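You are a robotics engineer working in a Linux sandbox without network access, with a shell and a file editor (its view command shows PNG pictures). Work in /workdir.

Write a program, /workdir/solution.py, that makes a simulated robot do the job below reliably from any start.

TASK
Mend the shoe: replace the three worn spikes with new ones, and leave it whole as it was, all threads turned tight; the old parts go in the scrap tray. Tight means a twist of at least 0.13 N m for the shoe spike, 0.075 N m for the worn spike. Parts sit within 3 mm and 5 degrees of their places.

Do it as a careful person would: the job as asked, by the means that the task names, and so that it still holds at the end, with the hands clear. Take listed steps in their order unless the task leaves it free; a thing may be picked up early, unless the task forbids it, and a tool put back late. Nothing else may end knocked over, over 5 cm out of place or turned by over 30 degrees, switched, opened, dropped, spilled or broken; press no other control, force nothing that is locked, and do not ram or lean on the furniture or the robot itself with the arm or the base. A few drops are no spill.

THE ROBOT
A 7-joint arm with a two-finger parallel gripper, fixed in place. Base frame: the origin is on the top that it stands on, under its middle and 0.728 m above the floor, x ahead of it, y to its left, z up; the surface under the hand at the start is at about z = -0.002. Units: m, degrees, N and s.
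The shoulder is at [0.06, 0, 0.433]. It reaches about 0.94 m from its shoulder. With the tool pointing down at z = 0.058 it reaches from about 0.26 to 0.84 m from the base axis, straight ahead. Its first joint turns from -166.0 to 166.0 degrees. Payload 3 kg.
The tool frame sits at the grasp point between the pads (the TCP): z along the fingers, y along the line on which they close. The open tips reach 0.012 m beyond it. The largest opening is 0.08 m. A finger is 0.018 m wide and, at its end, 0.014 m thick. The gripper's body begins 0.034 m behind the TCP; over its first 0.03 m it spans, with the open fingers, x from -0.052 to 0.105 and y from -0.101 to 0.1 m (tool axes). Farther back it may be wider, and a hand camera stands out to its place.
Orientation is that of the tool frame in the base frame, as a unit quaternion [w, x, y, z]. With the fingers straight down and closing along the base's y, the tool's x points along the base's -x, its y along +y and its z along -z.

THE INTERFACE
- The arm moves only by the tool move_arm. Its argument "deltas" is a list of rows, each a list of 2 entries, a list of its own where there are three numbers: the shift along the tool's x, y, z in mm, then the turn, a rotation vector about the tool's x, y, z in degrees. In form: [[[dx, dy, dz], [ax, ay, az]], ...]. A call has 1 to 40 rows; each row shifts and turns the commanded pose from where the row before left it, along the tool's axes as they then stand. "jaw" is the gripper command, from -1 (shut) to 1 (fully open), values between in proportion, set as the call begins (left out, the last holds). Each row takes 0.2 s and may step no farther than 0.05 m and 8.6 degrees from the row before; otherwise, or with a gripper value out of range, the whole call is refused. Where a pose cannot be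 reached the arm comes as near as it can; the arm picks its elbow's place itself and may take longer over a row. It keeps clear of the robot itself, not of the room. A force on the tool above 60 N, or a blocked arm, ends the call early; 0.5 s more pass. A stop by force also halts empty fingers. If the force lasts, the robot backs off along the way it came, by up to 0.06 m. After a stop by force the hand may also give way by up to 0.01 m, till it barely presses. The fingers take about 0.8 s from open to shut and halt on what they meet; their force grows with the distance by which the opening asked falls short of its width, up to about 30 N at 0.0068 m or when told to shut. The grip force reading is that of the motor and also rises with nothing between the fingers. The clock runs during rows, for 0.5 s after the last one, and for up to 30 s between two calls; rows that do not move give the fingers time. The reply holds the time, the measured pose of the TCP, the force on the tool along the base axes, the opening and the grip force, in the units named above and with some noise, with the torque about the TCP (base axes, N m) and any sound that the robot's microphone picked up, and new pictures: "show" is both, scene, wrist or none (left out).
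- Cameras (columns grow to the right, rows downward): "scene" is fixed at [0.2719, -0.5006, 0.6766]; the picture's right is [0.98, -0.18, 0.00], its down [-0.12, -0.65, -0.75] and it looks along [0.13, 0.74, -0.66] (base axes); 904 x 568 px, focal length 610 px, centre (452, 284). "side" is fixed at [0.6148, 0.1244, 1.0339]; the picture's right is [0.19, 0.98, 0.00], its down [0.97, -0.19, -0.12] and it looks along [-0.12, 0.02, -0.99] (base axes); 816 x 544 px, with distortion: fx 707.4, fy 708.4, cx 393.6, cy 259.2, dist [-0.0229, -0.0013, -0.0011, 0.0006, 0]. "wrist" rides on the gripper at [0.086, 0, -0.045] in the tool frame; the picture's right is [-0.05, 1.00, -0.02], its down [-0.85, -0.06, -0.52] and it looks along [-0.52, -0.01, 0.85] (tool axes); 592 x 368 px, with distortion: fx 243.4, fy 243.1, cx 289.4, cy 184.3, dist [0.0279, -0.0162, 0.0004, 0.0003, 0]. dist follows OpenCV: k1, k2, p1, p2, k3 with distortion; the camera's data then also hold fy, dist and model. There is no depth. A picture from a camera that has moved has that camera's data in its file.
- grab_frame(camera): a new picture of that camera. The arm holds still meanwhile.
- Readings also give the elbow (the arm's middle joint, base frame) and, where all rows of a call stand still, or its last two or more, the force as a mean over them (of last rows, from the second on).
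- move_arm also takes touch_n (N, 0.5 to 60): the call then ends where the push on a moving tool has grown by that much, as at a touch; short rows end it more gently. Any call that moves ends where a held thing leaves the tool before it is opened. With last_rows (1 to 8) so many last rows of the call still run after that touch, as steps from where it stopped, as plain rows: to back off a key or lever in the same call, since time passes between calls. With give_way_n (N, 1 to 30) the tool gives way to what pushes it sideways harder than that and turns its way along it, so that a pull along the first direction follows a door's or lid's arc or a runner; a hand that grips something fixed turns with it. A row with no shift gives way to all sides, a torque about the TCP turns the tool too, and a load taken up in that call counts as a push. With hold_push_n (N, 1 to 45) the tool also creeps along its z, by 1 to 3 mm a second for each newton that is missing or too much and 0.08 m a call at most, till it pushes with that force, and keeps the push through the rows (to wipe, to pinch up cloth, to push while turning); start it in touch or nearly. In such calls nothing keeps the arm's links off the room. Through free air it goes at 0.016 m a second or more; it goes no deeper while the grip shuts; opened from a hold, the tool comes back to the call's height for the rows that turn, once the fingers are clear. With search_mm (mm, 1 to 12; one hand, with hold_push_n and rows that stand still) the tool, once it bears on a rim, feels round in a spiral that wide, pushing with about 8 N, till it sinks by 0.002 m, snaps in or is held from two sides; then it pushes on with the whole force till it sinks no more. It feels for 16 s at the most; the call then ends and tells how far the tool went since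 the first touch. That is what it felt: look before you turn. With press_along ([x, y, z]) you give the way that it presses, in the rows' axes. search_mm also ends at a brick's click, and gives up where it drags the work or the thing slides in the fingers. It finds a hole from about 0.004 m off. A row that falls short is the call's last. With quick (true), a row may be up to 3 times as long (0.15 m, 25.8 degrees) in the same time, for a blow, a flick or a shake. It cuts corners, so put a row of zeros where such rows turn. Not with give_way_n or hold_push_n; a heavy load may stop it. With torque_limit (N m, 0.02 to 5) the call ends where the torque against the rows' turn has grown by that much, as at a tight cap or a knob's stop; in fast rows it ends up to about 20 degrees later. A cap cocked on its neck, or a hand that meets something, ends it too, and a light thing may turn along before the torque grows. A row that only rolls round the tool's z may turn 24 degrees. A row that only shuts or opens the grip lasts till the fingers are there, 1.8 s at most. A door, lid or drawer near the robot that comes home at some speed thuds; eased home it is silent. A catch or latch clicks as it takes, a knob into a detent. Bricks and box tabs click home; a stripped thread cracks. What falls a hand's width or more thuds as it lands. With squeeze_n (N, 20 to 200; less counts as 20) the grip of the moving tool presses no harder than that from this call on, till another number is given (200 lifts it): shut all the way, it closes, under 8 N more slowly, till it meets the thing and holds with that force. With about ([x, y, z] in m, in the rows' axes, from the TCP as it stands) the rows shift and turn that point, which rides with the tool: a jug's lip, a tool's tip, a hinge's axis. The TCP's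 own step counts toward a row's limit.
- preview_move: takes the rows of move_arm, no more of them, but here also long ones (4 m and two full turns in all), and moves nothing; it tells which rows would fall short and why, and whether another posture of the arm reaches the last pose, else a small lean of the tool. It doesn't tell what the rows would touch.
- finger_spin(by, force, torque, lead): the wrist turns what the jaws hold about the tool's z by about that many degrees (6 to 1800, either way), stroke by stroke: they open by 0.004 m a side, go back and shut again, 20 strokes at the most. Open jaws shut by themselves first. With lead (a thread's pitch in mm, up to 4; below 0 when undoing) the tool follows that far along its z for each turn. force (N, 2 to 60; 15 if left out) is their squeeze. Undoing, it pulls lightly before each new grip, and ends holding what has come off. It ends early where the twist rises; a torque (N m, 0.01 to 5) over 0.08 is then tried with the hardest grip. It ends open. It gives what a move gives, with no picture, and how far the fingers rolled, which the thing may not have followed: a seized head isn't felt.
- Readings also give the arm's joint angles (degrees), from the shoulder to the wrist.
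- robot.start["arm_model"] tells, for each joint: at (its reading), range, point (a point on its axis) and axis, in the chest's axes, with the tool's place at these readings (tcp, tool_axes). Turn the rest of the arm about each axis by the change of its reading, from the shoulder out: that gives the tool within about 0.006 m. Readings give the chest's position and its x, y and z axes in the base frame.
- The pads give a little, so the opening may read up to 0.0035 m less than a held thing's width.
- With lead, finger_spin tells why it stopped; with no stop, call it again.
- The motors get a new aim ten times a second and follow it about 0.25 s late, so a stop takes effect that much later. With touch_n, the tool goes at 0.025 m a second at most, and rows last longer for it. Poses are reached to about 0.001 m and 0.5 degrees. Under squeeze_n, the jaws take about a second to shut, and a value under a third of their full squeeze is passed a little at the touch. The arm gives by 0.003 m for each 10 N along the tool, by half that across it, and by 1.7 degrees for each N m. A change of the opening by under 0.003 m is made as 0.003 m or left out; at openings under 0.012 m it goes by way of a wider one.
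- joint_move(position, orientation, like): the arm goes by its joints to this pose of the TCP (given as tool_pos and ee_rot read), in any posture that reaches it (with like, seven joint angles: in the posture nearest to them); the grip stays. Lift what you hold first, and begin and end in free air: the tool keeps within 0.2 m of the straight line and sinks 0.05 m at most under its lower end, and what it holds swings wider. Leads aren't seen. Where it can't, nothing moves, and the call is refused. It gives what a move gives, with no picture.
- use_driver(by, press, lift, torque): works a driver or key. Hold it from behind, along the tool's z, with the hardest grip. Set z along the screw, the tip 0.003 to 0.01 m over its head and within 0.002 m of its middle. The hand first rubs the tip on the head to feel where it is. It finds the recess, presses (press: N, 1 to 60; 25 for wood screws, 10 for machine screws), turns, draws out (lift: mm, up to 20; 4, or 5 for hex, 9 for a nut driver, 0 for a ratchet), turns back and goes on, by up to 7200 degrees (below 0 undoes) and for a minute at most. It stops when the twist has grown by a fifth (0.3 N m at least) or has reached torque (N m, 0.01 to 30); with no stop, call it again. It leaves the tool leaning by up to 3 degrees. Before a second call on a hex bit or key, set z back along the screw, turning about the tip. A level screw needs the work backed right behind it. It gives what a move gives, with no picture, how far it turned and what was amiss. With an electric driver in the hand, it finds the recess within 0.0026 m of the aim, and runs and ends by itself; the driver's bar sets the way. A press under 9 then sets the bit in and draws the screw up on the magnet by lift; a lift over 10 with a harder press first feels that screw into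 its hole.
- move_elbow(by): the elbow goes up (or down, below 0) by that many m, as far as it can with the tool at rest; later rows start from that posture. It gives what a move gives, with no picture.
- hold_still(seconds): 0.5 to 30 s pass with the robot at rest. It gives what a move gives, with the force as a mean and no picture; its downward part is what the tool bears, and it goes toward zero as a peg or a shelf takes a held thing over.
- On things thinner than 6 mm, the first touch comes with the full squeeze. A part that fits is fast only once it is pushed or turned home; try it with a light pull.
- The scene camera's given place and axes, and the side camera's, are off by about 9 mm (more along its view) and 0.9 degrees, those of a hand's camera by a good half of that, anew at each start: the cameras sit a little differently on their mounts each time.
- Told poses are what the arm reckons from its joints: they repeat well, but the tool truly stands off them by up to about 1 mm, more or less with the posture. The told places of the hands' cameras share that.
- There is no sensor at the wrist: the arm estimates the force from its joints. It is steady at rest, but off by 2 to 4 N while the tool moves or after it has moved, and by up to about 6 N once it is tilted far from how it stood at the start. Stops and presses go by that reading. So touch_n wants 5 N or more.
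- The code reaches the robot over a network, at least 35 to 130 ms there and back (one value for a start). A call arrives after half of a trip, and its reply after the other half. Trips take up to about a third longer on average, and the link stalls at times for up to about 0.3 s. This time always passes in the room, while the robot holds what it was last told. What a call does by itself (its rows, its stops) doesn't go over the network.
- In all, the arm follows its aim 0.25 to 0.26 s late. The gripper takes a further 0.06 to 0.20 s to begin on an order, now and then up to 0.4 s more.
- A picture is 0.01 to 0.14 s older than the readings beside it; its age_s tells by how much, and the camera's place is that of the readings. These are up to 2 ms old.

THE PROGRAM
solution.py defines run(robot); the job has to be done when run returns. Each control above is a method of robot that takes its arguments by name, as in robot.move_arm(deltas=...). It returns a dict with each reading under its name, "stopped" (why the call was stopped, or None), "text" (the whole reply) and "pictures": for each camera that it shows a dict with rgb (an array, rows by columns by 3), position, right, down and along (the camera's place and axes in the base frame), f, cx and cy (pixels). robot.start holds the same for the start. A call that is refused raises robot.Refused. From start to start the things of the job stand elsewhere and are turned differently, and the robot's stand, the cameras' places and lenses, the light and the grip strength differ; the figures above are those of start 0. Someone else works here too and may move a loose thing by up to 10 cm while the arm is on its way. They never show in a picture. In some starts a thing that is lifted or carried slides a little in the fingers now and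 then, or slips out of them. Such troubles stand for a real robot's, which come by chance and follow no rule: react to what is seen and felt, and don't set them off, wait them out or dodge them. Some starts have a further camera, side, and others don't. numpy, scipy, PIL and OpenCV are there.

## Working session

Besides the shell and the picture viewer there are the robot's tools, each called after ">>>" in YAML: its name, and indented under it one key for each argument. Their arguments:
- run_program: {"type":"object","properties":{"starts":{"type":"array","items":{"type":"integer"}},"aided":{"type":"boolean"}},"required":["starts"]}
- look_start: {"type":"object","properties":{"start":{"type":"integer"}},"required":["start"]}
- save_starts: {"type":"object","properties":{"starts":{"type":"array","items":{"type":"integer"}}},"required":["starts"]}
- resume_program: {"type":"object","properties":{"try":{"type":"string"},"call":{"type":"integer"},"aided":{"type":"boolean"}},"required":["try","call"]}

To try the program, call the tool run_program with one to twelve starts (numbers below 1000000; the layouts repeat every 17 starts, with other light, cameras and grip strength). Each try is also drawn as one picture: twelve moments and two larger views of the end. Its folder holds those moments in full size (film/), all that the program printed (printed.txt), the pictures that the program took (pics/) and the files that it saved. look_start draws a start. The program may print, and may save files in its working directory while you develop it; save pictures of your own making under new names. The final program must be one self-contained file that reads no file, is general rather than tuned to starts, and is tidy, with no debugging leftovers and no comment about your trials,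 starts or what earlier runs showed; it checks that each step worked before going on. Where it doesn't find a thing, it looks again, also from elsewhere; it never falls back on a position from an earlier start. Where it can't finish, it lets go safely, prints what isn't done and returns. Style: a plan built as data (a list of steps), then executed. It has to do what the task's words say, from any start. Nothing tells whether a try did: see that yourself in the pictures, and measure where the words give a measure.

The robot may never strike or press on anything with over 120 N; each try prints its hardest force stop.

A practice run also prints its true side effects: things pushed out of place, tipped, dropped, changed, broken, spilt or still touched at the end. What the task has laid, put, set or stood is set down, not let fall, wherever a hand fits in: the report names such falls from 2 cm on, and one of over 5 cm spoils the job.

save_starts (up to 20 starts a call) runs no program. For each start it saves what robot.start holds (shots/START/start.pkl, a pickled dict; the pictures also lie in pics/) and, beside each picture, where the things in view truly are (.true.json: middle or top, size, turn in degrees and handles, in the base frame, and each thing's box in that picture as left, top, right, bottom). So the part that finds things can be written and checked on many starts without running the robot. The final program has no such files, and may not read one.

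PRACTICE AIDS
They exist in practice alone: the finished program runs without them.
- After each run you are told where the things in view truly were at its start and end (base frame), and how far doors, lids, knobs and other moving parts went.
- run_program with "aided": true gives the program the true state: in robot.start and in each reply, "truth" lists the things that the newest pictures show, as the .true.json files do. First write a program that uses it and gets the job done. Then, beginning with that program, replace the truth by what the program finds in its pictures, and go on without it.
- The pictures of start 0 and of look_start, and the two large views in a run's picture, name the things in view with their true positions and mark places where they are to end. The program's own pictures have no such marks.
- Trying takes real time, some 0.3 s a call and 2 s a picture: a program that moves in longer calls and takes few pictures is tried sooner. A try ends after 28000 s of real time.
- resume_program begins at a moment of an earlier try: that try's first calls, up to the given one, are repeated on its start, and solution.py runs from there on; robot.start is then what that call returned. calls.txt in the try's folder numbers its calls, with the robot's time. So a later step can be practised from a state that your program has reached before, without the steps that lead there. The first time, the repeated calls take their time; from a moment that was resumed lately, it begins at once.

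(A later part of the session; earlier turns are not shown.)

```bash
cd /workdir/dev; cat p2_room.py p3_arm.py
```

```text
from p1_vis import *  # part
# ---------------------------------------------------------------- what stands in the way

PEDESTAL = (-0.2, 0.15), (-0.22, 0.22), (0.102,)
TALLEST = 0.42


def grain(view):
    """A view's texture with its contrast evened out, and the rows and columns of its edges."""
    usable = cv2.erode(view.usable, np.ones((11, 11)))
    grey = np.sqrt(view.rgb.mean(2) + 10)
    detail = cv2.GaussianBlur(grey, (0, 0), 0.8) - cv2.GaussianBlur(grey, (0, 0), 2.5)
    edges = cv2.Canny(cv2.GaussianBlur((15 * grey).astype(np.uint8), (0, 0), 1), 14, 28, L2gradient=True)
    return usable * detail / np.sqrt(cv2.GaussianBlur(detail ** 2, (0, 0), 3) + 0.0016), np.nonzero(edges * usable)


def edge_points(view, others, grains):
    """The view's edges in space: each lies at the height at which the other views look most like it."""
    texture, edges = grains[view]
    eye, base = view.place[2], np.median([apart(other.place, view.place) for other in others])
    nearness = np.arange(1 / (eye + 0.8), 1 / max(0.12, eye - TALLEST), 1.5 / (view.f * base))
    alike = np.zeros((len(nearness), len(others), len(edges[0])), np.float32)
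    for (i, z), (j, other) in product(enumerate(eye - 1 / nearness), enumerate(others)):
        warped = cv2.warpPerspective(grains[other][0], other.from_level(z) @ np.linalg.inv(view.from_level(z)),
                                     view.size, flags=cv2.INTER_LINEAR | cv2.WARP_INVERSE_MAP)
        shared, whole = (cv2.blur(image, (11, 11))[edges] for image in (warped * texture, warped ** 2 + texture ** 2))
        alike[i, j] = 2 * shared / (whole + 0.1)
    total = np.maximum(alike, 0.3).sum(1)
    best, each = 1 + total[1:-1].argmax(0), np.arange(total.shape[1])
    below, peak, above = (total[best + step, each] for step in (-1, 0, 1))
    rival = np.max(total * (np.abs(np.arange(len(nearness))[:, None] - best) > 3), axis=0)
    sure = ((alike[best, :, each] > 0.7).sum(1) >= 2) & (peak > rival + 0.15)
    between = best + np.clip((above - below) / (4 * peak - 2 * above - 2 * below + 1e-6), -0.5, 0.5)
    heights = eye - 1 / np.interp(between, np.arange(len(nearness)), nearness)
    return view.on_level(np.column_stack(edges[::-1])[sure], heights[sure])


def relief(views):
    """The edge points on which at least two of a set of views, taken at about one height, agree."""
    if len(views) < 3:
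        return np.empty((0, 3))
    grains = {view: grain(view) for view in views}
    clouds = [edge_points(view, sorted(views, key=lambda other: apart(other.place, view.place))[1:5], grains)
              for view in views]
    points, reach = np.vstack(clouds), 0.018 * views[0].place[2]
    support = sum(cKDTree(cloud).query(points, k=3, distance_upper_bound=reach)[0][:, -1] < 1 for cloud in clouds)
    return points[support >= 2]


def bare_table(view, table_warmth):
    """The pixels in and round which a view shows nothing but the table."""
    busy = (np.abs(cv2.GaussianBlur(warmth(view.rgb), (0, 0), 1) - table_warmth) > 0.1).astype(np.uint8)
    busy[grain(view)[1]] = 1
    return 1 - cv2.dilate(busy, np.ones((5, 5)))


def columns(tops, table):
    """Fill the space under each point, down to the table."""
    tops = tops[np.argsort(-tops[:, 2])]
    layers = [tops[np.unique(np.round(tops[:, :2] / 0.005), axis=0, return_index=True)[1]]]
    coarse = tops[np.unique(np.round(tops[:, :2] / 0.008), axis=0, return_index=True)[1]]
    layers += [coarse[coarse[:, 2] > z] * [1, 1, 0] + z * UP for z in np.arange(table + 0.012, TALLEST, 0.015)]
    return np.vstack(layers)


class Room:
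    """The table's height and outline, and the tops of the things on it."""

    def __init__(self, cameras):
        self.table = 0.0
        self.tops = np.empty((0, 3))
        self.ground = np.empty((0, 3))
        self.edges = np.array([[0.0, 0.0, -1.0]])
        self.witnesses = []
        plate = corners([np.linspace(*PEDESTAL[0], 25), np.linspace(*PEDESTAL[1], 32), PEDESTAL[2]])
        housings = [camera + corners([(-0.05, 0.0, 0.05)] * 3) for camera in cameras]
        self.fixed = np.vstack([plate, plate - 0.04 * UP, plate - 0.08 * UP, *housings])
        self.solid = self.fixed

    def begin(self, table, tops, views, middle):
        """Start the map afresh; the views, which show the table round the middle, will weed out false points."""
        self.table, self.tops, self.ground = table, tops, np.empty((0, 3))
        table_warmth = np.median([warmth(view.colours(at_height(middle, table) + circle(0.2))[0]) for view in views])
        self.witnesses = [(view, bare_table(view, table_warmth)) for view in views]

    def forget(self, middle, radius, height):
        """Drop what was known of the things round a place, up to a height."""
        self.tops = self.tops[(apart(self.tops, middle) > radius) | (self.tops[:, 2] > height)]

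    def learn(self, views, lowest=-1.0, highest=1.0):
        points = relief(views)
        points = points[(points[:, 2] > lowest) & (points[:, 2] < highest)]
        if len(points):
            height = points[:, 2] - self.table
            noise = 0.004 + 0.04 * (views[0].place[2] - self.table) ** 2
            seen_through = sum(view.colours(points)[1] * (sample(bare, view.pixel(points)) - 0.4)
                               for view, bare in self.witnesses) > 1
            self.tops = np.vstack([self.tops, points[(height > noise) & ~(seen_through & (height > 0.055))]])
            self.ground = np.vstack([self.ground, points[np.abs(height) < noise]])
        if len(self.ground) > 20:
            self.edges = ConvexHull(self.ground[:, :2]).equations
        self.solid = np.vstack([self.fixed, columns(self.tops, self.table)])

    def around(self, place, radius):
        """The obstacles near a place, without the thing of that radius that is to be handled there."""
        own = (apart(self.tops, place) < radius) & (self.tops[:, 2] < place[2] + 0.028)
        points = np.vstack([self.fixed, columns(self.tops[~own], self.table)])
        return points[apart(points, place) < 0.36]

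    def overhang(self, points):
        """How far each point lies beyond the part of the table that was seen; below zero within it."""
        return (points[:, :2] @ self.edges[:, :2].T + self.edges[:, 2]).max(1)
from p2_room import *  # part
# ---------------------------------------------------------------- the arm

SHOULDER = np.array([0.06, 0.0, 0.433])
FINGERTIP = 0.012
WIDE_OPEN = 0.08
STILL = [[0, 0, 0], [0, 0, 0]]
# The hand as boxes (x, y and z range in the tool frame): body, rear housing, camera, its stalk, flange.
HAND = np.array([[(-0.026, 0.026), (-0.102, 0.102), (-0.1, -0.034)],
                 [(-0.052, 0.0), (-0.02, 0.02), (-0.095, -0.05)],
                 [(0.07, 0.108), (-0.018, 0.018), (-0.075, -0.038)],
                 [(0.0, 0.07), (-0.01, 0.01), (-0.095, -0.06)],
                 [(-0.04, 0.04), (-0.095, 0.04), (-0.15, -0.1)]])
HAND_CORNERS = np.vstack([corners(box) for box in HAND])
TRAVEL_HEIGHTS = 0.21, 0.25, 0.31, 0.38, 0.46
LEAST_ROOM, AMPLE_ROOM = 0.003, 0.025
TOUCH_N, GUARD_N = 6, 12
EASY_TWIST = 25


@dataclass(frozen=True, eq=False)
class Pose:
    """The tool's place, its yaw, its lean about the line on which the fingers close, and that line's slope (roll).

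    The wrist camera sits opposite to heading(yaw); a lean above zero lifts it and makes it look more steeply down.
    """
    place: np.ndarray
    yaw: float
    lean: float = 0.0
    roll: float = 0.0

    @staticmethod
    def of(place, axes):
        lean, roll = bearing([-axes[2, 2], axes[2, 0]]), 90 - angle_between(axes[:, 1], UP)
        return Pose(np.array(place), bearing(axes[:, 1]) - 90, lean, roll)

    @staticmethod
    def putting(local, target, *angles):
        """The pose that brings a point of the tool frame to the target."""
        return Pose(target - Pose(target, *angles).axes @ local, *angles)

    @staticmethod
    def from_polar(reach, azimuth, z, twist, *tilts):
        return Pose(at_height(SHOULDER + reach * heading(azimuth), z), azimuth + twist, *tilts)

    @cached_property
    def polar(self):
        azimuth = bearing(self.place - SHOULDER)
        twist = (self.yaw - azimuth + 135) % 360 - 135
        return np.array([apart(self.place, SHOULDER), azimuth, self.place[2], twist, self.lean, self.roll])

    @cached_property
    def axes(self):
        return Rotation.from_euler("ZXY", [self.yaw, self.roll, 180 + self.lean], degrees=True).as_matrix()

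    def carry(self, local):
        return self.place + local @ self.axes.T

    def local(self, points):
        return (points - self.place) @ self.axes

    def shifted(self, by):
        return replace(self, place=self.place + by)

    def raised(self, by):
        return self.shifted(by * UP)

    def at_least(self, height):
        return self.raised(max(0.0, height - self.place[2]))

    def is_near(self, other, distance, angle):
        return np.linalg.norm(self.place - other.place) < distance and np.abs(self.polar - other.polar)[3:].max() < angle


def yaws(place, step=10):
    """The yaws that the last joint allows at a place."""
    return bearing(place - SHOULDER) + np.arange(-110, 201, step)


def line(start, end, step=0.025):
    """Poses from start to end, each within one row of the last, on a way that curves round the shoulder."""
    first, last = start.polar, end.polar
    change = last - first
    length = np.linalg.norm([change[0], np.radians(change[1]) * max(first[0], last[0]), change[2]])
    count = 1 + int(max(length / step, (abs(change[5]) + np.hypot(change[1] + change[3], change[4])) / 7.5))
    return [Pose.from_polar(*(first + change * (i + 1) / count)) for i in range(count)]


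def finger_boxes(gap):
    return np.array([[(-0.009, 0.009), (-gap / 2 - 0.015, gap / 2 + 0.015), (-0.01, FINGERTIP)],
                     [(-0.011, 0.011), (-gap / 2 - 0.026, gap / 2 + 0.026), (-0.034, -0.01)]])


def box_distance(points, boxes):
    beyond = np.maximum(np.abs(points[:, None] - boxes.mean(2)) - np.ptp(boxes, axis=2) / 2, 0)
    return np.sqrt(np.einsum("ijk,ijk->ij", beyond, beyond).min(initial=1.0))


def rod_distance(points, start, end):
    share = np.clip((points - start) @ (end - start) / np.sum((end - start) ** 2), 0, 1)
    return np.linalg.norm(points - start - share[:, None] * (end - start), axis=1).min(initial=1.0)


class Linkage:
    """The arm's geometry, for judging poses before going there."""

    def __init__(self, start):
        model, chest = start["arm_model"], np.array(start["chest position"])
        self.readings, self.limits, self.axes = (np.array(model[key], float) for key in ("at", "range", "axis"))
        self.points = np.vstack([model["point"], model["tcp"]]) + chest
        self.tool_axes = Rotation.from_quat(np.roll(start["ee_rot"], -1)).as_matrix()

    def links(self, angles):
        """A point on each joint's axis and the tool's place, the joints' axes, and the tool's axes."""
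        points, axes, tool_axes = self.points.copy(), self.axes.copy(), self.tool_axes
        for i, change in enumerate(np.radians(angles - self.readings)):
            turn = cv2.Rodrigues(axes[i] * change)[0]
            points[i:], axes[i:] = (points[i:] - points[i]) @ turn.T + points[i], axes[i:] @ turn.T
            tool_axes = turn @ tool_axes
        return points, axes, tool_axes

    def posture(self, pose, angles):
        """The joint angles that reach a pose by the least change from the given ones; None if out of range."""
        wanted = pose.axes
        for _ in range(15):
            points, axes, tool_axes = self.links(angles)
            miss = np.concatenate([pose.place - points[7], 0.3 * cv2.Rodrigues(wanted @ tool_axes.T)[0][:, 0]])
            if np.linalg.norm(miss) < 0.001:
                return angles if np.all((angles > self.limits[:, 0] + 1) & (angles < self.limits[:, 1] - 1)) else None
            slopes = np.vstack([np.cross(axes, points[7] - points[:7]).T, 0.3 * axes.T])
            step = np.degrees(slopes.T @ np.linalg.solve(slopes @ slopes.T + 1e-4 * np.eye(6), miss))
            angles = angles + step * min(1, 20 / np.abs(step).max())
        return None

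    def likely_posture(self, pose):
        """The joint angles for a pose, coming from a posture with the elbow up; None if it is out of reach."""
        _, azimuth, z, twist = pose.polar[:4]
        seeds = (40, 155, 0, -15), (10, 135, 0, 35), (40, 150, 120, 30), (40, 150, -120, 30)
        for upper, lower, roll, wrist in seeds[1:] if z > 0.12 else seeds:
            last = (225 - twist - roll) % 360 - 225
            angles = self.posture(pose, np.array([azimuth, upper, 0, lower, roll, wrist, last]))
            if angles is not None:
                return angles
        return None

    def clearance(self, pose, angles, obstacles):
        """The distance from the wrist and the forearm to the nearest obstacle."""
        points, axes, _ = self.links(angles)
        flange, knuckle = pose.carry(np.array([[0, 0, -0.145], [0, 0, -0.22]]))
        elbow, wrist, fork = points[3], points[5], points[5] + 0.075 * axes[5]
        rods = (flange, knuckle, 0.045), (knuckle, wrist, 0.049), (wrist, fork, 0.051), (fork, elbow, 0.052)
        high = obstacles[obstacles[:, 2] > min(flange[2], wrist[2], fork[2]) - 0.09]
        return min(rod_distance(high, start, end) - radius for start, end, radius in rods)


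class Arm:
    """Moves the tool clear of the things in the room, and notices when the fingers lose what they hold."""

    def __init__(self, robot, room):
        self.robot, self.room, self.reading = robot, room, robot.start
        self.linkage = Linkage(robot.start)
        self.mount = np.zeros(6)
        self.carrying = False
        self.aim, self.missed = self.pose, []
        view = View(robot.start["pictures"]["wrist"])
        self.camera = self.pose.local(view.place)
        self.camera_tilt = angle_between(view.axes[:, 2], self.pose.axes[:, 2])

    @property
    def pose(self):
        return Pose.of(self.reading["tool_pos"], Rotation.from_quat(np.roll(self.reading["ee_rot"], -1)).as_matrix())

    @property
    def angles(self):
        return np.array(self.reading["joint angles"])

    @property
    def gap(self):
        return self.reading["finger_gap"]

    def do(self, control, **arguments):
        """Run one of the robot's controls; returns why it stopped early, or an empty text."""
        assert DEV['clock'] < 1900 and DEV.get('troubles', 0) < 9, 'dev cut-off'  # dev
        self.reading = getattr(self.robot, control)(**arguments)
        r = self.reading; DEV['clock'] = r['clock']; DEV['truth'] = r.get('truth')  # dev
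        ex = [l for l in r['text'].split('\n') if not l.startswith(('chest', 'elbow', 'joint', 'force:', 'clock', 'tool_pos', 'ee_rot', 'mean f', 'wrist_t', 'finger_gap', 'grip_f', 'strokes'))]  # dev
        log('   !' if ex else '   .', control, {a: len(b) if a == 'deltas' else np.round(b, 2).tolist() for a, b in arguments.items()}, r['tool_pos'], self.pose.polar[3:].round(), r['finger_gap'], r['force'], r['wrist_torque'][2], np.round(r['joint angles']).astype(int).tolist(), *ex)  # dev
        if self.carrying and self.gap < 0.003:
            self.carrying = False
            self.do("hold_still", seconds=2)
            raise Trouble("the spike slipped out of the fingers")
        return self.reading["stopped"] or ""

    def open(self, gap):
        self.carrying = False
        self.do("move_arm", deltas=[STILL], jaw=float(2 * gap / WIDE_OPEN - 1))

    def grip(self):
        self.do("move_arm", deltas=[STILL], jaw=-1)
        self.carrying = self.gap > 0.003
        if not self.carrying:
            raise Trouble("the fingers closed on nothing")

    def look(self):
        self.do("move_arm", deltas=[STILL])
        reply = self.robot.grab_frame(camera="wrist")
        view = View(reply["pictures"]["wrist"], self.mount, self.pose)
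        p = dict(reply['pictures']['wrist']); p['rgb'] = cv2.imencode('.png', p['rgb'])[1]; DEV['truth'] = reply.get('truth')  # dev
        DEV['pics'].append(dict(pic=p, truth=reply.get('truth'), mount=self.mount, last={k: v for k, v in self.reading.items() if k not in ('pictures', 'truth')})); log('   . picture', len(DEV['pics']) - 1)  # dev
        inner = 0.0 if self.carrying else self.gap / 2 - 0.002
        finger = np.vstack([corners([(-0.012, 0.012), (inner, self.gap / 2 + 0.017), (0.018,)]),
                            corners([(-0.014, 0.014), (inner, self.gap / 2 + 0.03), (-0.04,)])])
        for side in (1, -1):
            view.hide(self.pose.carry(finger * [1, side, 1]))
        return view

    # Planning

    def hand_clearance(self, pose, obstacles, gap):
        local = pose.local(obstacles)
        local = local[np.all(np.abs(local - [0.03, 0, -0.07]) < [0.11, 0.13, 0.11], axis=1)]
        lowest = pose.carry(HAND_CORNERS)[:, 2].min() - self.room.table
        return min(box_distance(local, HAND), 2 * box_distance(local, finger_boxes(gap)), 3 * lowest, AMPLE_ROOM)

    def clearance(self, pose, obstacles, gap):
        """The room that hand and arm have in a pose, up to what is ample; zero or less where it can't be taken."""
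        room = self.hand_clearance(pose, obstacles, gap)
        angles = self.linkage.likely_posture(pose) if room > 0 else None
        return 0.0 if angles is None else min(room, self.linkage.clearance(pose, angles, obstacles))

    def ranked(self, choices, obstacles, gap):
        """Of (cost, pose) choices yield the possible poses, best first; a millimetre of missing room costs 1."""
        heap = [(cost + 0.02 * abs(pose.polar[3] - EASY_TWIST), number, False, pose)
                for number, (cost, pose) in enumerate(choices)]
        heapq.heapify(heap)
        while heap:
            cost, number, judged, pose = heapq.heappop(heap)
            if judged:
                log('  ranked', round(cost, 1), pose.place, pose.polar[3:].round(), 'room', round(self.clearance(pose, obstacles, gap), 4))  # dev
                yield pose
                continue
            room = self.clearance(pose, obstacles, gap)
            if room > LEAST_ROOM:
                body = pose.carry(corners([(-0.05, 0.08), (-0.1, 0.1), (-0.2, -0.04)]))
                cost += 1000 * (AMPLE_ROOM - room) + 3000 * max(0, 0.01 - room)
                cost += 100 * max(0, self.room.overhang(body).max())
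                cost += 40 * sum(pose.is_near(miss, 0.02, 15) for miss in self.missed)
                heapq.heappush(heap, (cost, number, True, pose))

    def trace(self, stops, angles, room):
        """Follow stops in thought; returns the joint angles at the end, or None where reach or room runs out."""
        for pose in (pose for start, end in zip(stops, stops[1:]) for pose in line(start, end)):
            if angles is None or self.hand_clearance(pose, self.room.solid, self.gap) < room:
                return None
            before, angles = angles, self.linkage.posture(pose, angles)
            if angles is None or np.abs(angles - before).max() > 35:
                return None
            if self.linkage.clearance(pose, angles, self.room.solid) < room:
                return None
        return angles

    def ascents(self, pose):
        """Yield lists of stops from a pose up into free air, the plainest first."""
        height = max(pose.place[2], self.room.table + TRAVEL_HEIGHTS[0])
        if height < pose.place[2] + 0.01 and self.clearance(pose, self.room.solid, self.gap) >= AMPLE_ROOM:
            yield [pose]
        for aside in np.vstack([0 * UP, circle(0.05, count=8), circle(0.11, count=12)]):
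            for share, tilts in product((1.0, 0.55, 0.1), dict.fromkeys([(round(pose.lean), round(pose.roll)), (0, 0)])):
                between = Pose(pose.place + aside + share * (height - pose.place[2]) * UP, pose.yaw, *tilts)
                reach, azimuth, _, twist = between.polar[:4]
                yield [pose, between, Pose.from_polar(np.clip(reach, 0.34, 0.68), azimuth, height, twist)]

    def room_to_keep(self, pose):
        """What a way from or to a pose has to keep clear: most of what there is at the pose itself."""
        return 0.7 * self.clearance(pose, self.room.solid, self.gap) - 0.001

    def way_up(self):
        room = self.room_to_keep(self.pose)
        clear = (stops for stops in self.ascents(self.pose) if self.trace(stops, self.angles, room) is not None)
        return next(chain(clear, self.ascents(self.pose)))

    def way_down(self, target):
        room = self.room_to_keep(target)
        for stops in self.ascents(target):
            if self.trace(stops[::-1], self.linkage.likely_posture(stops[-1]), room) is not None:
                return stops[::-1]
        return None

    def is_straight_ahead(self, target):
        """Whether the straight way to the target is clear and leaves the arm in about its usual posture."""
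        angles, usual = self.trace([self.pose, target], self.angles, AMPLE_ROOM), self.linkage.likely_posture(target)
        return angles is not None and usual is not None and np.abs(angles - usual).max() < 25

    def can_swing(self, first, last):
        """Whether the joints can turn evenly from the first angles to the last, clear of all things."""
        for angles in np.linspace(first, last, 25):
            points, _, axes = self.linkage.links(angles)
            pose, solid = Pose.of(points[7], axes), self.room.solid
            if min(self.hand_clearance(pose, solid, self.gap), self.linkage.clearance(pose, angles, solid)) < AMPLE_ROOM:
                return False
        return True

    def rows(self, poses):
        place, axes, rows = self.pose.place, self.pose.axes, []
        for pose in poses:
            turn = Rotation.from_matrix(axes.T @ pose.axes).as_rotvec(degrees=True)
            rows.append([(1000 * (pose.place - place) @ axes).tolist(), turn.tolist()])
            place, axes = pose.place, pose.axes
        return rows

    def in_reach(self, stops):
        legs = [line(start, end) for start, end in zip([self.pose, *stops], stops)]
        stride = 1 + sum(map(len, legs)) // 32
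        rows = self.rows([pose for leg in legs for pose in leg[::-stride][::-1]])
        reply = self.robot.preview_move(deltas=rows)
        if 'would fall short' in reply: log('  preview', stops[-1].polar, len(rows), str(reply['would fall short'])[:200])  # dev
        return "would fall short" not in reply

    # Moving

    def follow(self, target, step=0.025, **options):
        """Go straight to the target; returns why the move stopped early, or an empty text."""
        poses = line(self.pose, target, step)
        for first in range(0, len(poses), 40):
            stopped = self.do("move_arm", deltas=self.rows(poses[first:first + 40]), **options)
            if stopped:
                return stopped
        return ""

    def move(self, target, gently=True):
        """Go straight to the target, which has to be reached without meeting anything."""
        start = self.pose
        stopped = self.follow(target, **({"touch_n": GUARD_N} if gently else {}))
        if stopped or np.linalg.norm(self.pose.place - target.place) > 0.005:
            self.missed.append(self.aim)
            self.follow(start, step=0.01)
            raise Stuck(f"the arm did not get to its place ({stopped or 'out of reach'})")

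    def settle(self, target):
        """Take up the last fraction of a millimetre."""
        for _ in range(2):
            if np.linalg.norm(self.pose.place - target.place) > 0.0008:
                self.follow(target, step=0.005)

    def touch(self, target):
        """Creep toward the target; tells whether something was met on the way."""
        return bool(self.follow(target, step=0.001, touch_n=TOUCH_N))

    def held_back(self):
        """Pull lightly on what the fingers hold; tells whether it stays put."""
        start = self.pose
        stays = bool(self.follow(start.raised(0.008), step=0.001, touch_n=GUARD_N))
        if stays:
            self.follow(start.raised(0.001), step=0.002)
        return stays

    def rise(self, by):
        self.follow(self.pose.raised(by), step=0.008)

    def travel(self, stops):
        for stop in stops:
            if not stop.is_near(self.pose, 0.003, 1):
                self.move(stop, gently=self.trace([self.pose, stop], self.angles, AMPLE_ROOM) is None)

    def cross(self, target):
        """Go up, then over to a pose in free air, arriving in the usual posture; tells whether there was a way."""
        self.travel(self.way_up())
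        for height in self.room.table + np.array(TRAVEL_HEIGHTS):
            start, end = self.pose.at_least(height - 0.01), target.at_least(height - 0.01)
            first = self.angles if start.is_near(self.pose, 0.003, 1) else self.trace([self.pose, start], self.angles, 0)
            last = self.linkage.likely_posture(end)
            if first is not None and last is not None and self.can_swing(first, last):
                self.travel([start])
                orientation = np.roll(Rotation.from_matrix(end.axes).as_quat(), 1).tolist()
                with suppress(self.robot.Refused):
                    self.do("joint_move", position=end.place.tolist(), orientation=orientation, like=last.tolist())
                    self.travel([target])
                    return True
                log('  joint_move refused', end.polar, last.round())  # dev
        log('  no crossing', target.polar)  # dev
        return False

    def visit(self, poses, above=0.0):
        """Go to the first of the poses that can be reached, stopping so far above it; returns that pose or None."""
        for pose in islice(poses, 15):
            self.aim, stops = pose, [pose.raised(above)]
            if not self.is_straight_ahead(stops[0]):
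                stops = self.way_down(stops[0])
                if stops is None or not self.cross(stops[0]):
                    continue
            if self.in_reach(stops + [pose]):
                self.travel(stops)
                return pose
        return None

    def reach(self, choices, obstacles, gap, above):
        """Go so far above the best of the (cost, pose) choices; returns that pose."""
        pose = self.visit(self.ranked(choices, obstacles, gap), above)
        if pose is None:
            raise Trouble("the hand finds no way there")
        return pose
```

```bash
cd /workdir/dev; sed -n 1,330p p4_job.py
```

```text
from p3_arm import *  # part
# ---------------------------------------------------------------- looking round

WORN_SPIKES = 3
SOLE_HEIGHTS = 0.06, 0.26
HOVER = 0.03


class Scout:
    """Finds the shoe's seats, the loose spikes and the tray with the wrist camera."""

    def __init__(self, arm):
        self.arm, self.room = arm, arm.room
        self.radius = USUAL_RADIUS
        self.shoe = self.tray = None
        self.seats, self.spares, self.overview = [], [], []

    def ring(self, middle, height, radius, count, slant=12):
        """Free poses that put the camera on a circle above a place, looking down and slanting inward."""
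        azimuth = bearing(middle - SHOULDER)
        middle = at_height(SHOULDER + np.clip(apart(middle, SHOULDER), 0.3, 0.66) * heading(azimuth), height)
        poses = [Pose.putting(self.arm.camera, middle - radius * heading(yaw), yaw, self.arm.camera_tilt - slant)
                 for yaw in azimuth + np.linspace(-100, 185, count)]
        return [pose for pose in poses if self.arm.clearance(pose, self.room.solid, self.arm.gap) >= AMPLE_ROOM]

    def look_from(self, poses):
        views = []
        for pose in sorted(poses, key=lambda pose: pose.polar[3], reverse=bool(self.arm.pose.polar[3] > 45)):
            with suppress(Stuck):
                if self.arm.visit([pose]):
                    views.append(self.arm.look())
        return views

    def scan(self, place):
        """Views from all round a place, as close as the things there allow; they also renew the map."""
        for height in self.shoe[2] + np.array([0.16, 0.24, 0.34]):
            poses = self.ring(place, height, 0.2 * height, 5)
            if len(poses) >= 4:
                break
        views = self.look_from(poses)
        if len(views) >= 3:
            self.room.forget(place, 0.12, self.room.table + 0.05)
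            self.room.learn(views, highest=self.shoe[2] + 0.012)
        return views

    def likely_shoe_places(self):
        views = [View(picture) for picture in self.arm.robot.start["pictures"].values()]
        points = np.array([view.on_level(blob.pixel, USUAL_SOLE_HEIGHT) for view in views for blob in sole_blobs(view)])
        groups = [points[apart(points, point) < 0.15] for point in points if apart(point, SHOULDER) < 0.85]
        crowded = [max(groups, key=len).mean(0)] if groups else []
        return crowded + [SHOULDER + 0.5 * heading(azimuth) for azimuth in (0, 55, -55, -110, 110)]

    def find_shoe(self):
        """Views from high up that show the shoe."""
        self.arm.move(self.arm.pose.at_least(TRAVEL_HEIGHTS[-1]), gently=False)
        for place in self.likely_shoe_places():
            views = self.look_from(self.ring(place, 0.64, 0.12, 6))
            marks = spots([blob for view in views for blob in sole_blobs(view)], SOLE_HEIGHTS, 0.02, 3)
            if len(marks) >= 4:
                self.shoe = np.median([mark.place for mark in marks], 0)
                return views
        raise Trouble("the shoe is not to be seen")

    def on_sole(self, views):
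        """The spikes on the sole, the most orange first."""
        marks = spots([blob for view in views for blob in sole_blobs(view, self.shoe[2])], SOLE_HEIGHTS, 0.016, 5)
        marks = [mark for mark in marks if apart(mark.place, self.shoe) < 0.22]
        marks = sorted((mark for mark in marks if abs(mark.place[2] - marks[0].place[2]) < 0.02),
                       key=lambda mark: -mark.orangeness)
        log('on_sole', [(len(m.blobs), round(float(m.orangeness), 2), round(float(m.radius), 4)) for m in marks])  # dev
        if len(marks) <= WORN_SPIKES or marks[-WORN_SPIKES].orangeness > 0.7 * marks[-WORN_SPIKES - 1].orangeness:
            raise Trouble("the worn spikes can't be told from the sound ones")
        return marks

    def loose(self, seen, heights):
        """The places, other than the seats, on which blobs agree."""
        found = spots(seen, heights, 0.006, 3)
        return [spot for spot in found if all(np.linalg.norm(spot.place - seat) > 0.015 for seat in self.seats)]

    def sole(self, views):
        """Points, 4 mm apart, on the grey of the sole."""
        line = np.arange(-0.22, 0.22, 0.004)
        grid = self.shoe + corners([line, line, [-self.radius]])
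        grid = grid[np.min([apart(grid, seat) for seat in self.seats], 0) < 0.05]
        warm = sum(shown & (warmth(colours) > 0.07) for colours, shown in (view.colours(grid) for view in views))
        return grid[warm <= 0.15 * len(views)]

    def chart(self, rings, marks, felt_height=None):
        """Set the camera right by the marks on the sole, then place everything that the rings of views show."""
        views = [view for ring in rings for view in ring]
        self.arm.mount = calibrate(marks, felt_height)
        for view in views:
            view.correct(self.arm.mount)
        self.seats = [mark.place for mark in marks]
        self.shoe = np.mean(self.seats, 0)
        self.radius = 0.9 * np.median([mark.radius for mark in marks[:-WORN_SPIKES]])
        spares = self.loose([blob for view in views for blob in orange_blobs(view, 0.0)], (-0.04, 0.05))
        self.spares = [spot.centred() for spot in spares[:WORN_SPIKES]]
        table = np.median(self.spares, 0)[2] - STEM_END * self.radius if self.spares else 0.0
        self.tray = find_tray(views, table)
        self.room.begin(table, self.sole(views), views, self.shoe)
        self.room.learn(rings[0], lowest=self.shoe[2] + 0.04)
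        self.room.learn(rings[1])
        for ring in rings[2:]:
            self.room.learn(ring, highest=self.shoe[2] + 0.012)
        log('chart', 'R', self.radius, 'table', self.room.table, 'spares', self.spares, [len(s.blobs) for s in spares], self.tray, len(self.room.tops), len(self.room.solid))  # dev

    def feel_height(self, place):
        """The height of a seated spike's middle, by a touch on its top with shut fingers."""
        top = place + HEAD_TOP * self.radius * UP
        self.arm.open(0.0)
        choices = [(0, Pose.putting(FINGERTIP * UP, top, yaw)) for yaw in yaws(top)]
        pose = self.arm.reach(choices, self.room.around(place, 0.06), 0.0, HOVER)
        if not self.arm.touch(pose.raised(-0.02)):
            raise Trouble("nothing is felt where the shoe was seen")
        felt = self.arm.pose.place[2] - FINGERTIP - HEAD_TOP * self.radius
        true('felt', at_height(place, felt))  # dev
        self.arm.rise(HOVER)
        return felt

    def survey(self):
        high = self.find_shoe()
        self.overview = self.look_from(self.ring(self.shoe, 0.5, 0.15, 8))
        self.chart([high, self.overview], self.on_sole(high + self.overview))
        close = self.look_from(self.ring(self.shoe, self.shoe[2] + 0.19, 0.09, 5, slant=28))
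        marks = self.on_sole(high + self.overview + close)
        T = [t for p in DEV['pics'] for t in p['truth'] or []]  # dev
        self.chart([high, self.overview, close], marks, self.feel_height(marks[0].place))
        DEV['truth'] = T; [true('seat', p) for p in self.seats + self.spares]  # dev

    def wide_views(self):
        """Yield rings of views that between them cover the table."""
        yield self.look_from([view.pose for view in self.overview])
        for turn in (-35, 35):
            middle = SHOULDER + 0.55 * heading(bearing(self.shoe - SHOULDER) + turn)
            yield self.look_from(self.ring(middle, 0.5, 0.15, 6))

    def new_spikes(self, views):
        seen = [blob for view in views for blob in orange_blobs(view, self.room.table + 0.03)]
        return self.loose(seen, (self.room.table - 0.01, self.shoe[2] + 0.03))

    def find_spare(self):
        """A loose new spike, as seen just now from close by."""
        search = self.wide_views()
        while True:
            while self.spares:
                last_seen = self.spares.pop(0)
                found = self.new_spikes(self.scan(last_seen))
                nearest = min(found, key=lambda spot: apart(spot.place, last_seen), default=None)
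                log('find_spare', last_seen, [(s.place, len(s.blobs)) for s in found])  # dev
                if nearest and apart(nearest.place, last_seen) < 0.04:
                    return nearest
                if nearest and all(apart(nearest.place, other) > 0.02 for other in self.spares):
                    self.spares.insert(0, nearest.place)
            views = next(search, None)
            if views is None:
                raise Trouble("no loose new spike is to be seen")
            self.spares = [spot.place for spot in self.new_spikes(views)]

    def find_dropped(self):
        """The place of a worn spike that lies where none lay at first."""
        seen = []
        for view in next(self.wide_views()):
            earlier = min(self.overview, key=lambda other: apart(other.place, view.place))
            seen += [blob for blob in changed_blobs(view, earlier, self.room.table + 0.03)]
        found = self.loose(seen, (self.room.table - 0.01, self.shoe[2] + 0.03))
        log('find_dropped', [(s.place, len(s.blobs), s.orangeness) for s in found])  # dev
        for spot in found:
            if spot.orangeness < 0.16 and apart(spot.place, self.tray.middle) > self.tray.half:
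                return spot.place
        raise Trouble("the worn spike is not to be seen")

    def locate_tray(self):
        nearby = [self.scan(self.tray.middle)] if self.tray else []
        for views in chain(nearby, self.wide_views()):
            tray = find_tray(views, self.room.table)
            if tray:
                self.tray = tray
                log('tray', tray)  # dev
                return views
        raise Trouble("the scrap tray is not to be seen")

    def free_places(self):
        """A few places on the table, at an easy reach, that are far from all things and from its edges."""
        azimuths = bearing(self.shoe - SHOULDER) + np.arange(-70, 71, 7)
        places = np.array([at_height(SHOULDER + reach * heading(azimuth), self.room.table)
                           for reach, azimuth in product((0.48, 0.54, 0.6, 0.66), azimuths)])
        space = np.minimum(cKDTree(self.room.solid[:, :2]).query(places[:, :2])[0], -self.room.overhang(places))
        return places[np.argsort(0.05 * apart(places, self.arm.pose.place) - np.minimum(space, 0.13))[:3]]


# ---------------------------------------------------------------- the work

# Where a spike's middle lies in the tool frame when it is turned in its seat, and when it is carried.
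SEAT_GRIP, CARRY_GRIP = 0.009 * UP, 0.0075 * UP
PITCH = 0.003
THREAD_LENGTH = 0.0033
TORQUE = 0.22
FULL_STROKE = 120
PAD_GIVE = 0.0013
LEANS = range(-25, 46, 5)
LIKENESS = 0.8


class Cobbler:
    """The steps of the repair; each one checks its result and raises Trouble if it is amiss."""

    def __init__(self, scout):
        self.scout, self.arm, self.room = scout, scout.arm, scout.room
        self.held = CARRY_GRIP

    @property
    def opening(self):
        return 2 * self.scout.radius + 0.009

    def see(self, place):
        """A view from the wrist, and in it the new spike that is expected at a place."""
        view = self.arm.look()
        fit = match(view, place, self.scout.radius)
        log('see', round(fit.likeness, 3), 'off', ((fit.place - place) @ self.arm.pose.axes * 1000).round(1), 'in line', ((view.nearest_in_line(fit.place, place) - place) @ self.arm.pose.axes * 1000).round(1), 'axis', fit.axis @ self.arm.pose.axes)  # dev
        true('match', fit.place, self.arm.pose.axes)  # dev
        if not fit.likeness > LIKENESS:
            raise Trouble("the new spike is not where it was expected")
        return view, fit

    # At a seat

    def go_over(self, seat, clockwise):
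        """Hover over a seat; returns the yaw at which strokes begin and how far there is room to turn."""
        obstacles, turns = self.room.around(seat, 0.06), yaws(seat)
        room = np.array([self.arm.clearance(Pose.putting(SEAT_GRIP, seat, yaw), obstacles, self.opening)
                         for yaw in turns])
        sweeps = [(first, first + count) for count in (12, 9, 6, 3) for first in range(len(turns) - count)]
        first, last = max(sweeps, key=lambda s: 1000 * room[s[0]:s[1] + 1].min() + (s[1] - s[0])
                          - 0.05 * abs(s[0] + s[1] - len(turns)))
        pose = Pose.putting(SEAT_GRIP, seat, turns[last if clockwise else first])
        log('go_over', first, last, (room * 1000).round())  # dev
        if room[first:last + 1].min() < LEAST_ROOM or not self.arm.visit([pose], HOVER):
            raise Trouble("there is no room to turn the spike")
        return pose.yaw, float(turns[last] - turns[first])

    def stroke(self, seat, climb, yaw, **spin):
        """Turn the spike that stands so far above its seat by one stroke; returns why that ended early."""
        pose = Pose.putting(SEAT_GRIP, seat + climb * UP, yaw)
        self.arm.move(pose)
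        stopped = self.arm.do("finger_spin", lead=1000 * PITCH * float(np.sign(spin["by"])), **spin)
        true('stroke', seat)  # dev
        if "hold nothing" in stopped:
            raise Trouble("there is no spike in the seat")
        return stopped

    def unscrew(self, seat):
        self.arm.open(self.opening)
        yaw, sweep = self.go_over(seat, clockwise=False)
        for force, turned in product((30, 60), np.arange(0, 840, sweep)):
            if "come off" in self.stroke(seat, min(PITCH * turned / 360, THREAD_LENGTH), yaw, by=-sweep, force=force):
                self.arm.carrying = True
                break
            if sweep < FULL_STROKE:
                self.arm.grip()
                if not self.arm.held_back():
                    break
                self.arm.open(self.opening)
        else:
            raise Trouble("the worn spike does not come off")
        self.scout.radius = (self.arm.gap + PAD_GIVE) / 2

    def tighten(self, seat, climb=0.0):
        self.arm.open(self.opening)
        yaw, sweep = self.go_over(seat, clockwise=True)
        for turned in np.arange(0, 1200, sweep):
            left = max(0.0, climb - PITCH * turned / 360)
            stopped = self.stroke(seat, left, yaw, by=sweep, force=30, torque=TORQUE)
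            if "torque asked" in stopped and abs(self.arm.reading["fingers rolled"]) < 15:
                break
        else:
            raise Trouble("the spike does not come tight")
        self.arm.rise(HOVER)
        view, fit = self.see(seat)
        if np.linalg.norm(view.nearest_in_line(fit.place, seat) - seat) > 0.003:
            raise Trouble("the spike does not sit down in its seat")

    def screw_home(self, seat):
        self.tighten(seat, THREAD_LENGTH - PITCH / 3)

    def insert(self, seat):
        """Bring a new spike to the seat and start it in the thread."""
        self.fetch()
        yaw, sweep = self.go_over(seat, clockwise=True)
        held, lean, straight = self.in_hand()
        if not straight:
            raise Trouble("the new spike has shifted in the fingers")
        pose = Pose.putting(held, seat, yaw, lean)
        for search in (0, 4, 7):
            self.arm.move(pose.raised(0.01))
            self.arm.settle(pose.raised(0.01))
            self.arm.touch(pose.raised(-0.003))
            true('touch', seat); log('touch height', self.arm.pose.place - pose.place)  # dev
            if search:
                self.arm.do("move_arm", deltas=[STILL] * 10, hold_push_n=8, search_mm=search)
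            turn = min(sweep, 60)
            sunk = self.arm.pose.carry(held) - PITCH * turn / 360 * UP
            self.arm.follow(Pose.putting(held, sunk, yaw - turn, lean))
            true('turned', seat)  # dev
            if self.arm.held_back():
                self.arm.open(self.opening)
                return
        raise Trouble("the new spike does not take the thread")

    # On the table

    def over_table(self, local, place, *angles):
        """The pose that brings a point of the tool to a place, but keeps the fingertips off the table."""
        pose = Pose.putting(local, place, *angles)
        tips = pose.carry(np.array([[-0.009, 0, FINGERTIP], [0.009, 0, FINGERTIP]]))[:, 2].min()
        return pose.raised(max(0.0, self.room.table + 0.0025 - tips))

    def hover_over(self, place, axis):
        """Go above the grasp that best lines up with a spike's axis and has room; returns that grasp."""
        choices = []
        for yaw, lean, shift in product(yaws(place), LEANS, (0.0, -0.004, 0.004)):
            pose = self.over_table(CARRY_GRIP + [shift, 0, 0], place, yaw, lean)
            askew = angle_between(-pose.axes[:, 2], axis)
            cost = 0.5 * askew + 15 * (askew > 7) + 200 * abs(axis @ pose.axes[:, 1]) + 3000 * abs(shift)
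            choices.append((cost, pose))
        self.arm.open(self.opening)
        return self.arm.reach(choices, self.room.around(place, 2.2 * self.scout.radius), self.opening, HOVER)

    def close_on(self, grasp, place):
        self.arm.move(grasp.raised(HOVER / 2))
```

```bash
cd /workdir/dev; sed -n 331,800p p4_job.py; cat lg.py build.py ed.py
```

```text
        self.arm.move(grasp)
        self.arm.settle(grasp)
        self.arm.grip()
        self.held = self.arm.pose.local(place) * [1, 0, 1]
        self.arm.rise(HOVER)

    def take_new(self):
        spot, axis = self.scout.find_spare(), UP
        true('spare', spot.place); true('centred', spot.centred())  # dev
        self.scout.spares.append(spot.place)
        for _ in range(3):
            grasp = self.hover_over(spot.place, axis)
            view, fit = self.see(spot.place)
            if angle_between(fit.axis, axis) < 30:
                break
            axis = -UP if fit.axis[2] < -0.9 else fit.axis
        expected = spot.centred() if axis is UP else spot.place
        place = view.nearest_in_line(fit.place, expected)
        if np.linalg.norm(place - expected) > 0.005:
            raise Trouble("the new spike has moved")
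        self.close_on(self.over_table(grasp.local(spot.place), place, grasp.yaw, grasp.lean), place)
        self.scout.spares.pop()

    def in_hand(self):
        """The held new spike's place in the tool frame, the lean that stands it up, and whether it is held well."""
        pose = self.arm.pose
        view, fit = self.see(pose.carry(self.held))
        held, axis = pose.local(view.nearest_in_line(fit.place, pose.carry(self.held))), fit.axis @ pose.axes
        true('held', pose.carry(held), pose.axes)  # dev
        lean = bearing([-axis[2], axis[0]])
        return held, lean, abs(lean) < 10 and abs(axis[1]) < 0.12 and np.linalg.norm(held - CARRY_GRIP) < 0.003

    def fetch(self):
        """Get a new spike straight into the fingers; one that sits askew is stood on the table and taken anew."""
        for _ in range(5):
            if not self.arm.carrying:
                self.take_new()
            held, lean, straight = self.in_hand()
            if straight:
                return
            self.scout.spares.insert(0, self.put_aside(held, lean))
        raise Trouble("the new spike can't be gripped straight")

    def put_aside(self, held=CARRY_GRIP, upright=0.0):
        """Set the held spike down on a free part of the table, leaning as nearly as may be by the given angle."""
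        places = self.scout.free_places() + STEM_END * self.scout.radius * UP
        choices = [(abs((lean - upright + 180) % 360 - 180) + 3 * number, self.over_table(held, place, yaw, lean))
                   for number, place in enumerate(places) for yaw, lean in product(yaws(place, 15), LEANS)]
        pose = self.arm.reach(choices, self.room.solid, self.opening, HOVER)
        self.set_down(pose)
        return pose.carry(held)

    def set_down(self, pose):
        self.arm.move(pose.raised(0.012))
        if not self.arm.touch(pose.raised(-0.01)):
            raise Trouble("nothing is felt under the spike")
        self.arm.rise(0.001)
        self.arm.open(self.opening)
        true('set down', self.arm.pose.carry(CARRY_GRIP))  # dev
        self.arm.rise(HOVER)

    def scrap(self, _seat):
        """Lay the worn spike in the tray, beside those that are there."""
        if self.arm.carrying:
            self.arm.rise(HOVER)
        else:
            place = self.scout.find_dropped()
            self.close_on(self.hover_over(place, UP), place)
        views = self.scout.locate_tray()
        tray, radius = self.scout.tray, self.scout.radius
        contents = tray.contents(views)
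        middle = tray.middle + (TRAY_FLOOR + STEM_END * radius) * UP
        places = [place for place in middle + np.vstack([0 * UP, circle(2 * radius + 0.006, count=12)])
                  if np.all(apart(contents, place) > radius + 0.001)]
        choices = [(0.5 * abs(lean), Pose.putting(SEAT_GRIP, place, yaw, lean))
                   for place in places for yaw, lean in product(yaws(place, 15), (0, -12, 12, -24, 24))]
        obstacles = np.vstack([self.room.around(middle, 1.5 * tray.half), tray.border(0.003, TRAY_RIM), contents])
        pose = self.arm.reach(choices, obstacles, self.opening, HOVER)
        if not tray.stands_in(self.arm.look()):
            raise Trouble("the scrap tray has moved")
        self.set_down(pose)

    def let_go(self):
        """Leave the fingers empty and the hand in free air."""
        with suppress(Trouble, self.arm.robot.Refused):
            if self.arm.carrying:
                self.put_aside()
        with suppress(Trouble, self.arm.robot.Refused):
            self.arm.travel(self.arm.way_up())


# ---------------------------------------------------------------- the plan

Step = namedtuple("Step", "label action seat")
ATTEMPTS = 8


def make_plan(cobbler, seats):
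    plan = []
    for number, seat in enumerate(seats[-WORN_SPIKES:], 1):
        plan += [Step(f"unscrew worn spike {number}", cobbler.unscrew, seat),
                 Step(f"lay worn spike {number} in the scrap tray", cobbler.scrap, seat),
                 Step(f"start new spike {number} in its thread", cobbler.insert, seat),
                 Step(f"turn new spike {number} tight", cobbler.screw_home, seat)]
    for number, seat in enumerate(seats[:-WORN_SPIKES], 1):
        plan.append(Step(f"make sure that sound spike {number} is tight", cobbler.tighten, seat))
    return plan


def attempt(robot, label, action, *arguments):
    """Try an action until it works; tells whether it did."""
    for _ in range(ATTEMPTS):
        try:
            log('STEP', label)  # dev
            action(*arguments)
            return True
        except (Trouble, robot.Refused) as trouble:
            log('TROUBLE', label, trouble); DEV['troubles'] = DEV.get('troubles', 0) + 1  # dev
            if DEV['file']: continue  # dev
            print(f"{label}: {trouble}")
    return False


def run(robot):
    cameras = [picture["position"] for name, picture in robot.start["pictures"].items() if name != "wrist"]
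    scout = Scout(Arm(robot, Room(cameras)))
    cobbler = Cobbler(scout)
    DEV['scout'] = scout  # dev
    if not attempt(robot, "look the work over", scout.survey):
        cobbler.let_go()
        print("Not done: no spike was replaced.")
        return
    undone = []
    for step in make_plan(cobbler, scout.seats):
        if any(step.seat is other.seat for other in undone) or not attempt(robot, *step):
            undone.append(step)
            cobbler.let_go()
    cobbler.let_go()
    print("Not done: " + "; ".join(step.label for step in undone) if undone else "The shoe is mended.")
job = run  # dev
def run(robot):  # dev
    DEV.update(file=open('log.txt', 'w'), pics=[], clock=0, troubles=0); t0 = time.time()  # dev
    try: job(robot)  # dev
    except Exception: log(traceback.format_exc()); print(traceback.format_exc()[-60:])  # dev
    s = DEV['scout']; pickle.dump(DEV['pics'], open('pics.pkl', 'wb')); pickle.dump(dict(tops=s.room.tops, ground=s.room.ground, table=s.room.table, seats=s.seats, radius=s.radius, mount=s.arm.mount), open('room.pkl', 'wb'))  # dev
    print('clock', round(DEV['clock']), 'cpu', round(time.process_time()), 'real', round(time.time() - t0), 'pics', len(DEV['pics']))  # dev
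import sys,re,glob
# lg.py RUN t0 t1 [all]
run,t0,t1=sys.argv[1],float(sys.argv[2]),float(sys.argv[3]); full=len(sys.argv)>4
for l in open(glob.glob(f'/workdir/runs/{run}/log.txt')[-1]):
    try: t=float(l[:6])
    except: continue
    if t0<=t<=t1 and (full or '   . ' not in l or 'picture' in l):
        l=l.replace('the force on the tool changed by as much as was asked; the commanded pose now lies on the row\'s line, as far along as the tool got','TOUCH').replace("move_arm {'deltas': ",'{').replace('np.float64','').replace('shoe spike','S').replace('worn spike','W').replace("'",'')
        l=re.sub(r' +',' ',l[:6]+l[11:]).strip()
        if 'picture' in l: print('p'+l.split()[-1],end=' ')
        else: print(l[:260])
import sys,glob
final='final' in sys.argv
out=[]
for f in sorted(glob.glob('/workdir/dev/p[0-9]_*.py')):
    L=[l for l in open(f).read().rstrip('\n').split('\n') if not l.endswith('# part') and not(final and l.endswith('# dev'))]
    out.append('\n'.join(L))
s='\n\n\n'.join(out)+'\n'
for a in sys.argv[1:]:
    if a.endswith('.py'): s+=open(a).read()
open('/workdir/solution.py','w').write(s)
compile(s,'solution.py','exec'); print(len(s.split('\n')),'lines')
def ed(f,*pairs):
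    s=open('/workdir/dev/'+f).read()
    for a,b in zip(pairs[::2],pairs[1::2]):
        assert s.count(a)==1,(f,s.count(a),a)
        s=s.replace(a,b)
    open('/workdir/dev/'+f,'w').write(s)
```

```bash
cd /workdir/dev; python lg.py 014_start2 0 130 | grep -v "^p" | head -30; echo; python lg.py 014_start2 440 560 | cut -c1-230 | head -70
```

```text
0.0 STEP look the work over
48.0 calibrate 7 [ 0.464 -2.4567 -2.1266 2.7331 6.3077 -0.7279] px 0.0655430853322697
48.0 chart R 0.010870810662714678 table 0.0001364197081731959 spares [array([ 0.084 , -0.3348, 0.0094]), array([ 0.5518, -0.647 , 0.0095]), array([ 0.2742, -0.5661, 0.0098])] [14, 13, 13] Tray(middle=array([ 0.4057, -0.2199, 0.0001]), half=(0.05140476301312446
105.4 ranked 0.1 [ 0.3744 -0.4762 0.1514] [20. 0. 0.] room 0.025
116.8 ! {40, touch_n: 6} [0.3745, -0.477, 0.1502] [20. -0. 0.] 0.0 [0.4, 0.2, 0.8] 0.13 [-65, 32, 7, 122, -8, 28, -14] stopped in row 34: TOUCH
118.1 calibrate 7 [ 1.6451 -4.2691 -0.7729 1.0709 4.6406 4.0471] px 0.13752615820252329
118.1 chart R 0.010878048237022162 table -0.0030148940047123414 spares [array([ 0.0838, -0.3331, 0.0064]), array([ 0.5514, -0.6485, 0.0066]), array([ 0.2733, -0.5661, 0.0062])] [18, 17, 16] Tray(middle=array([ 0.4068, -0.2197, -0.003 ]), half=(0.05156431719660
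118.1 TRUE seat S [0.374, -0.475, 0.131] est-true [ 0.2 -1.1 0.5] tilt 0 yaw -84.0 0.021
118.1 TRUE seat S [0.319, -0.434, 0.131] est-true [-0.5 -1. 0.3] tilt 0 yaw -84.0 0.021
118.1 TRUE seat S [0.308, -0.318, 0.131] est-true [-0.7 -0.8 0.2] tilt 0 yaw -84.0 0.021
118.1 TRUE seat S [0.353, -0.521, 0.131] est-true [-0.2 -1.1 0.6] tilt 0 yaw -84.0 0.021
118.1 TRUE seat W [0.367, -0.429, 0.131] est-true [ 0.1 -0.9 -0.5] tilt 0 yaw -84.0 0.021
118.1 TRUE seat W [0.352, -0.313, 0.131] est-true [ 0.3 -0.9 -0.5] tilt 0 yaw -84.0 0.021
118.1 TRUE seat W [0.322, -0.481, 0.131] est-true [-0.3 -1.5 0. ] tilt 0 yaw -84.0 0.021
118.1 TRUE seat S [0.084, -0.332, 0.003] est-true [-0.2 -1.1 0.9] tilt 0 yaw 27.0 0.021
118.1 TRUE seat S [0.552, -0.647, 0.003] est-true [-0.6 -1.5 1.1] tilt 0 yaw -140.0 0.021
118.1 TRUE seat S [0.274, -0.565, 0.003] est-true [-0.7 -1.1 0.6] tilt 0 yaw 101.0 0.021
118.1 STEP unscrew W 1

p34 p35 p36 p37 453.3 tray Tray(middle=array([ 0.4068, -0.2191, -0.003 ]), half=(0.051707981154322624), turn=(-15.244863157652645), shade=np.float32(-0.4333911))
453.3 ranked 8.9 [ 0.4344 -0.2191 0.0183] [25. 0. 0.] room 0.0161
p38 468.1 ! {23, touch_n: 6} [0.4342, -0.2194, 0.018] [25. -0. 0.] 0.02 [0.8, -0.1, 0.1] 0.1 [-30, 42, 0, 139, 2, -2, -27] stopped in row 16: TOUCH
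471.1 STEP start new spike 2 in its thread
p39 p40 p41 p42 p43 492.9 find_spare [ 0.5514 -0.6485 0.0066] [(array([ 0.5519, -0.6482, 0.0041]), 5), (array([ 0.2739, -0.5654, 0.0055]), 3)]
499.6 TROUBLE start new spike 2 in its thread the hand finds no way there
499.6 STEP start new spike 2 in its thread
p44 p45 p46 p47 p48 526.8 find_spare [ 0.2733 -0.5661 0.0062] [(array([ 0.2739, -0.5652, 0.0055]), 5), (array([ 0.5539, -0.6485, 0.0018]), 3)]
533.0 ranked 18.9 [ 0.2732 -0.5653 0.013 ] [80. -5. 0.] room 0.0106
p49 546.1 see 0.979 off [ 1.3 0.5 -1.8] in line [-0.3 0.5 -0.3] axis [ 0.0039 -0.009 -1. ]
p50 552.1 see 0.983 off [-3.5 -0.5 1.7] in line [-0.1 -0.3 -0.2] axis [-0.0569 -0.0041 -0.9984]
552.1 go_over 10 22 [25. 25. 25. 25. 25. 25. 25. 25. 25. 25. 25. 25. 25. 25. 25. 25. 25. 25. 25. 25. 25. 25. 25. 25. 25. 25. 25. 25. 25. 25. 25. 25.]
```

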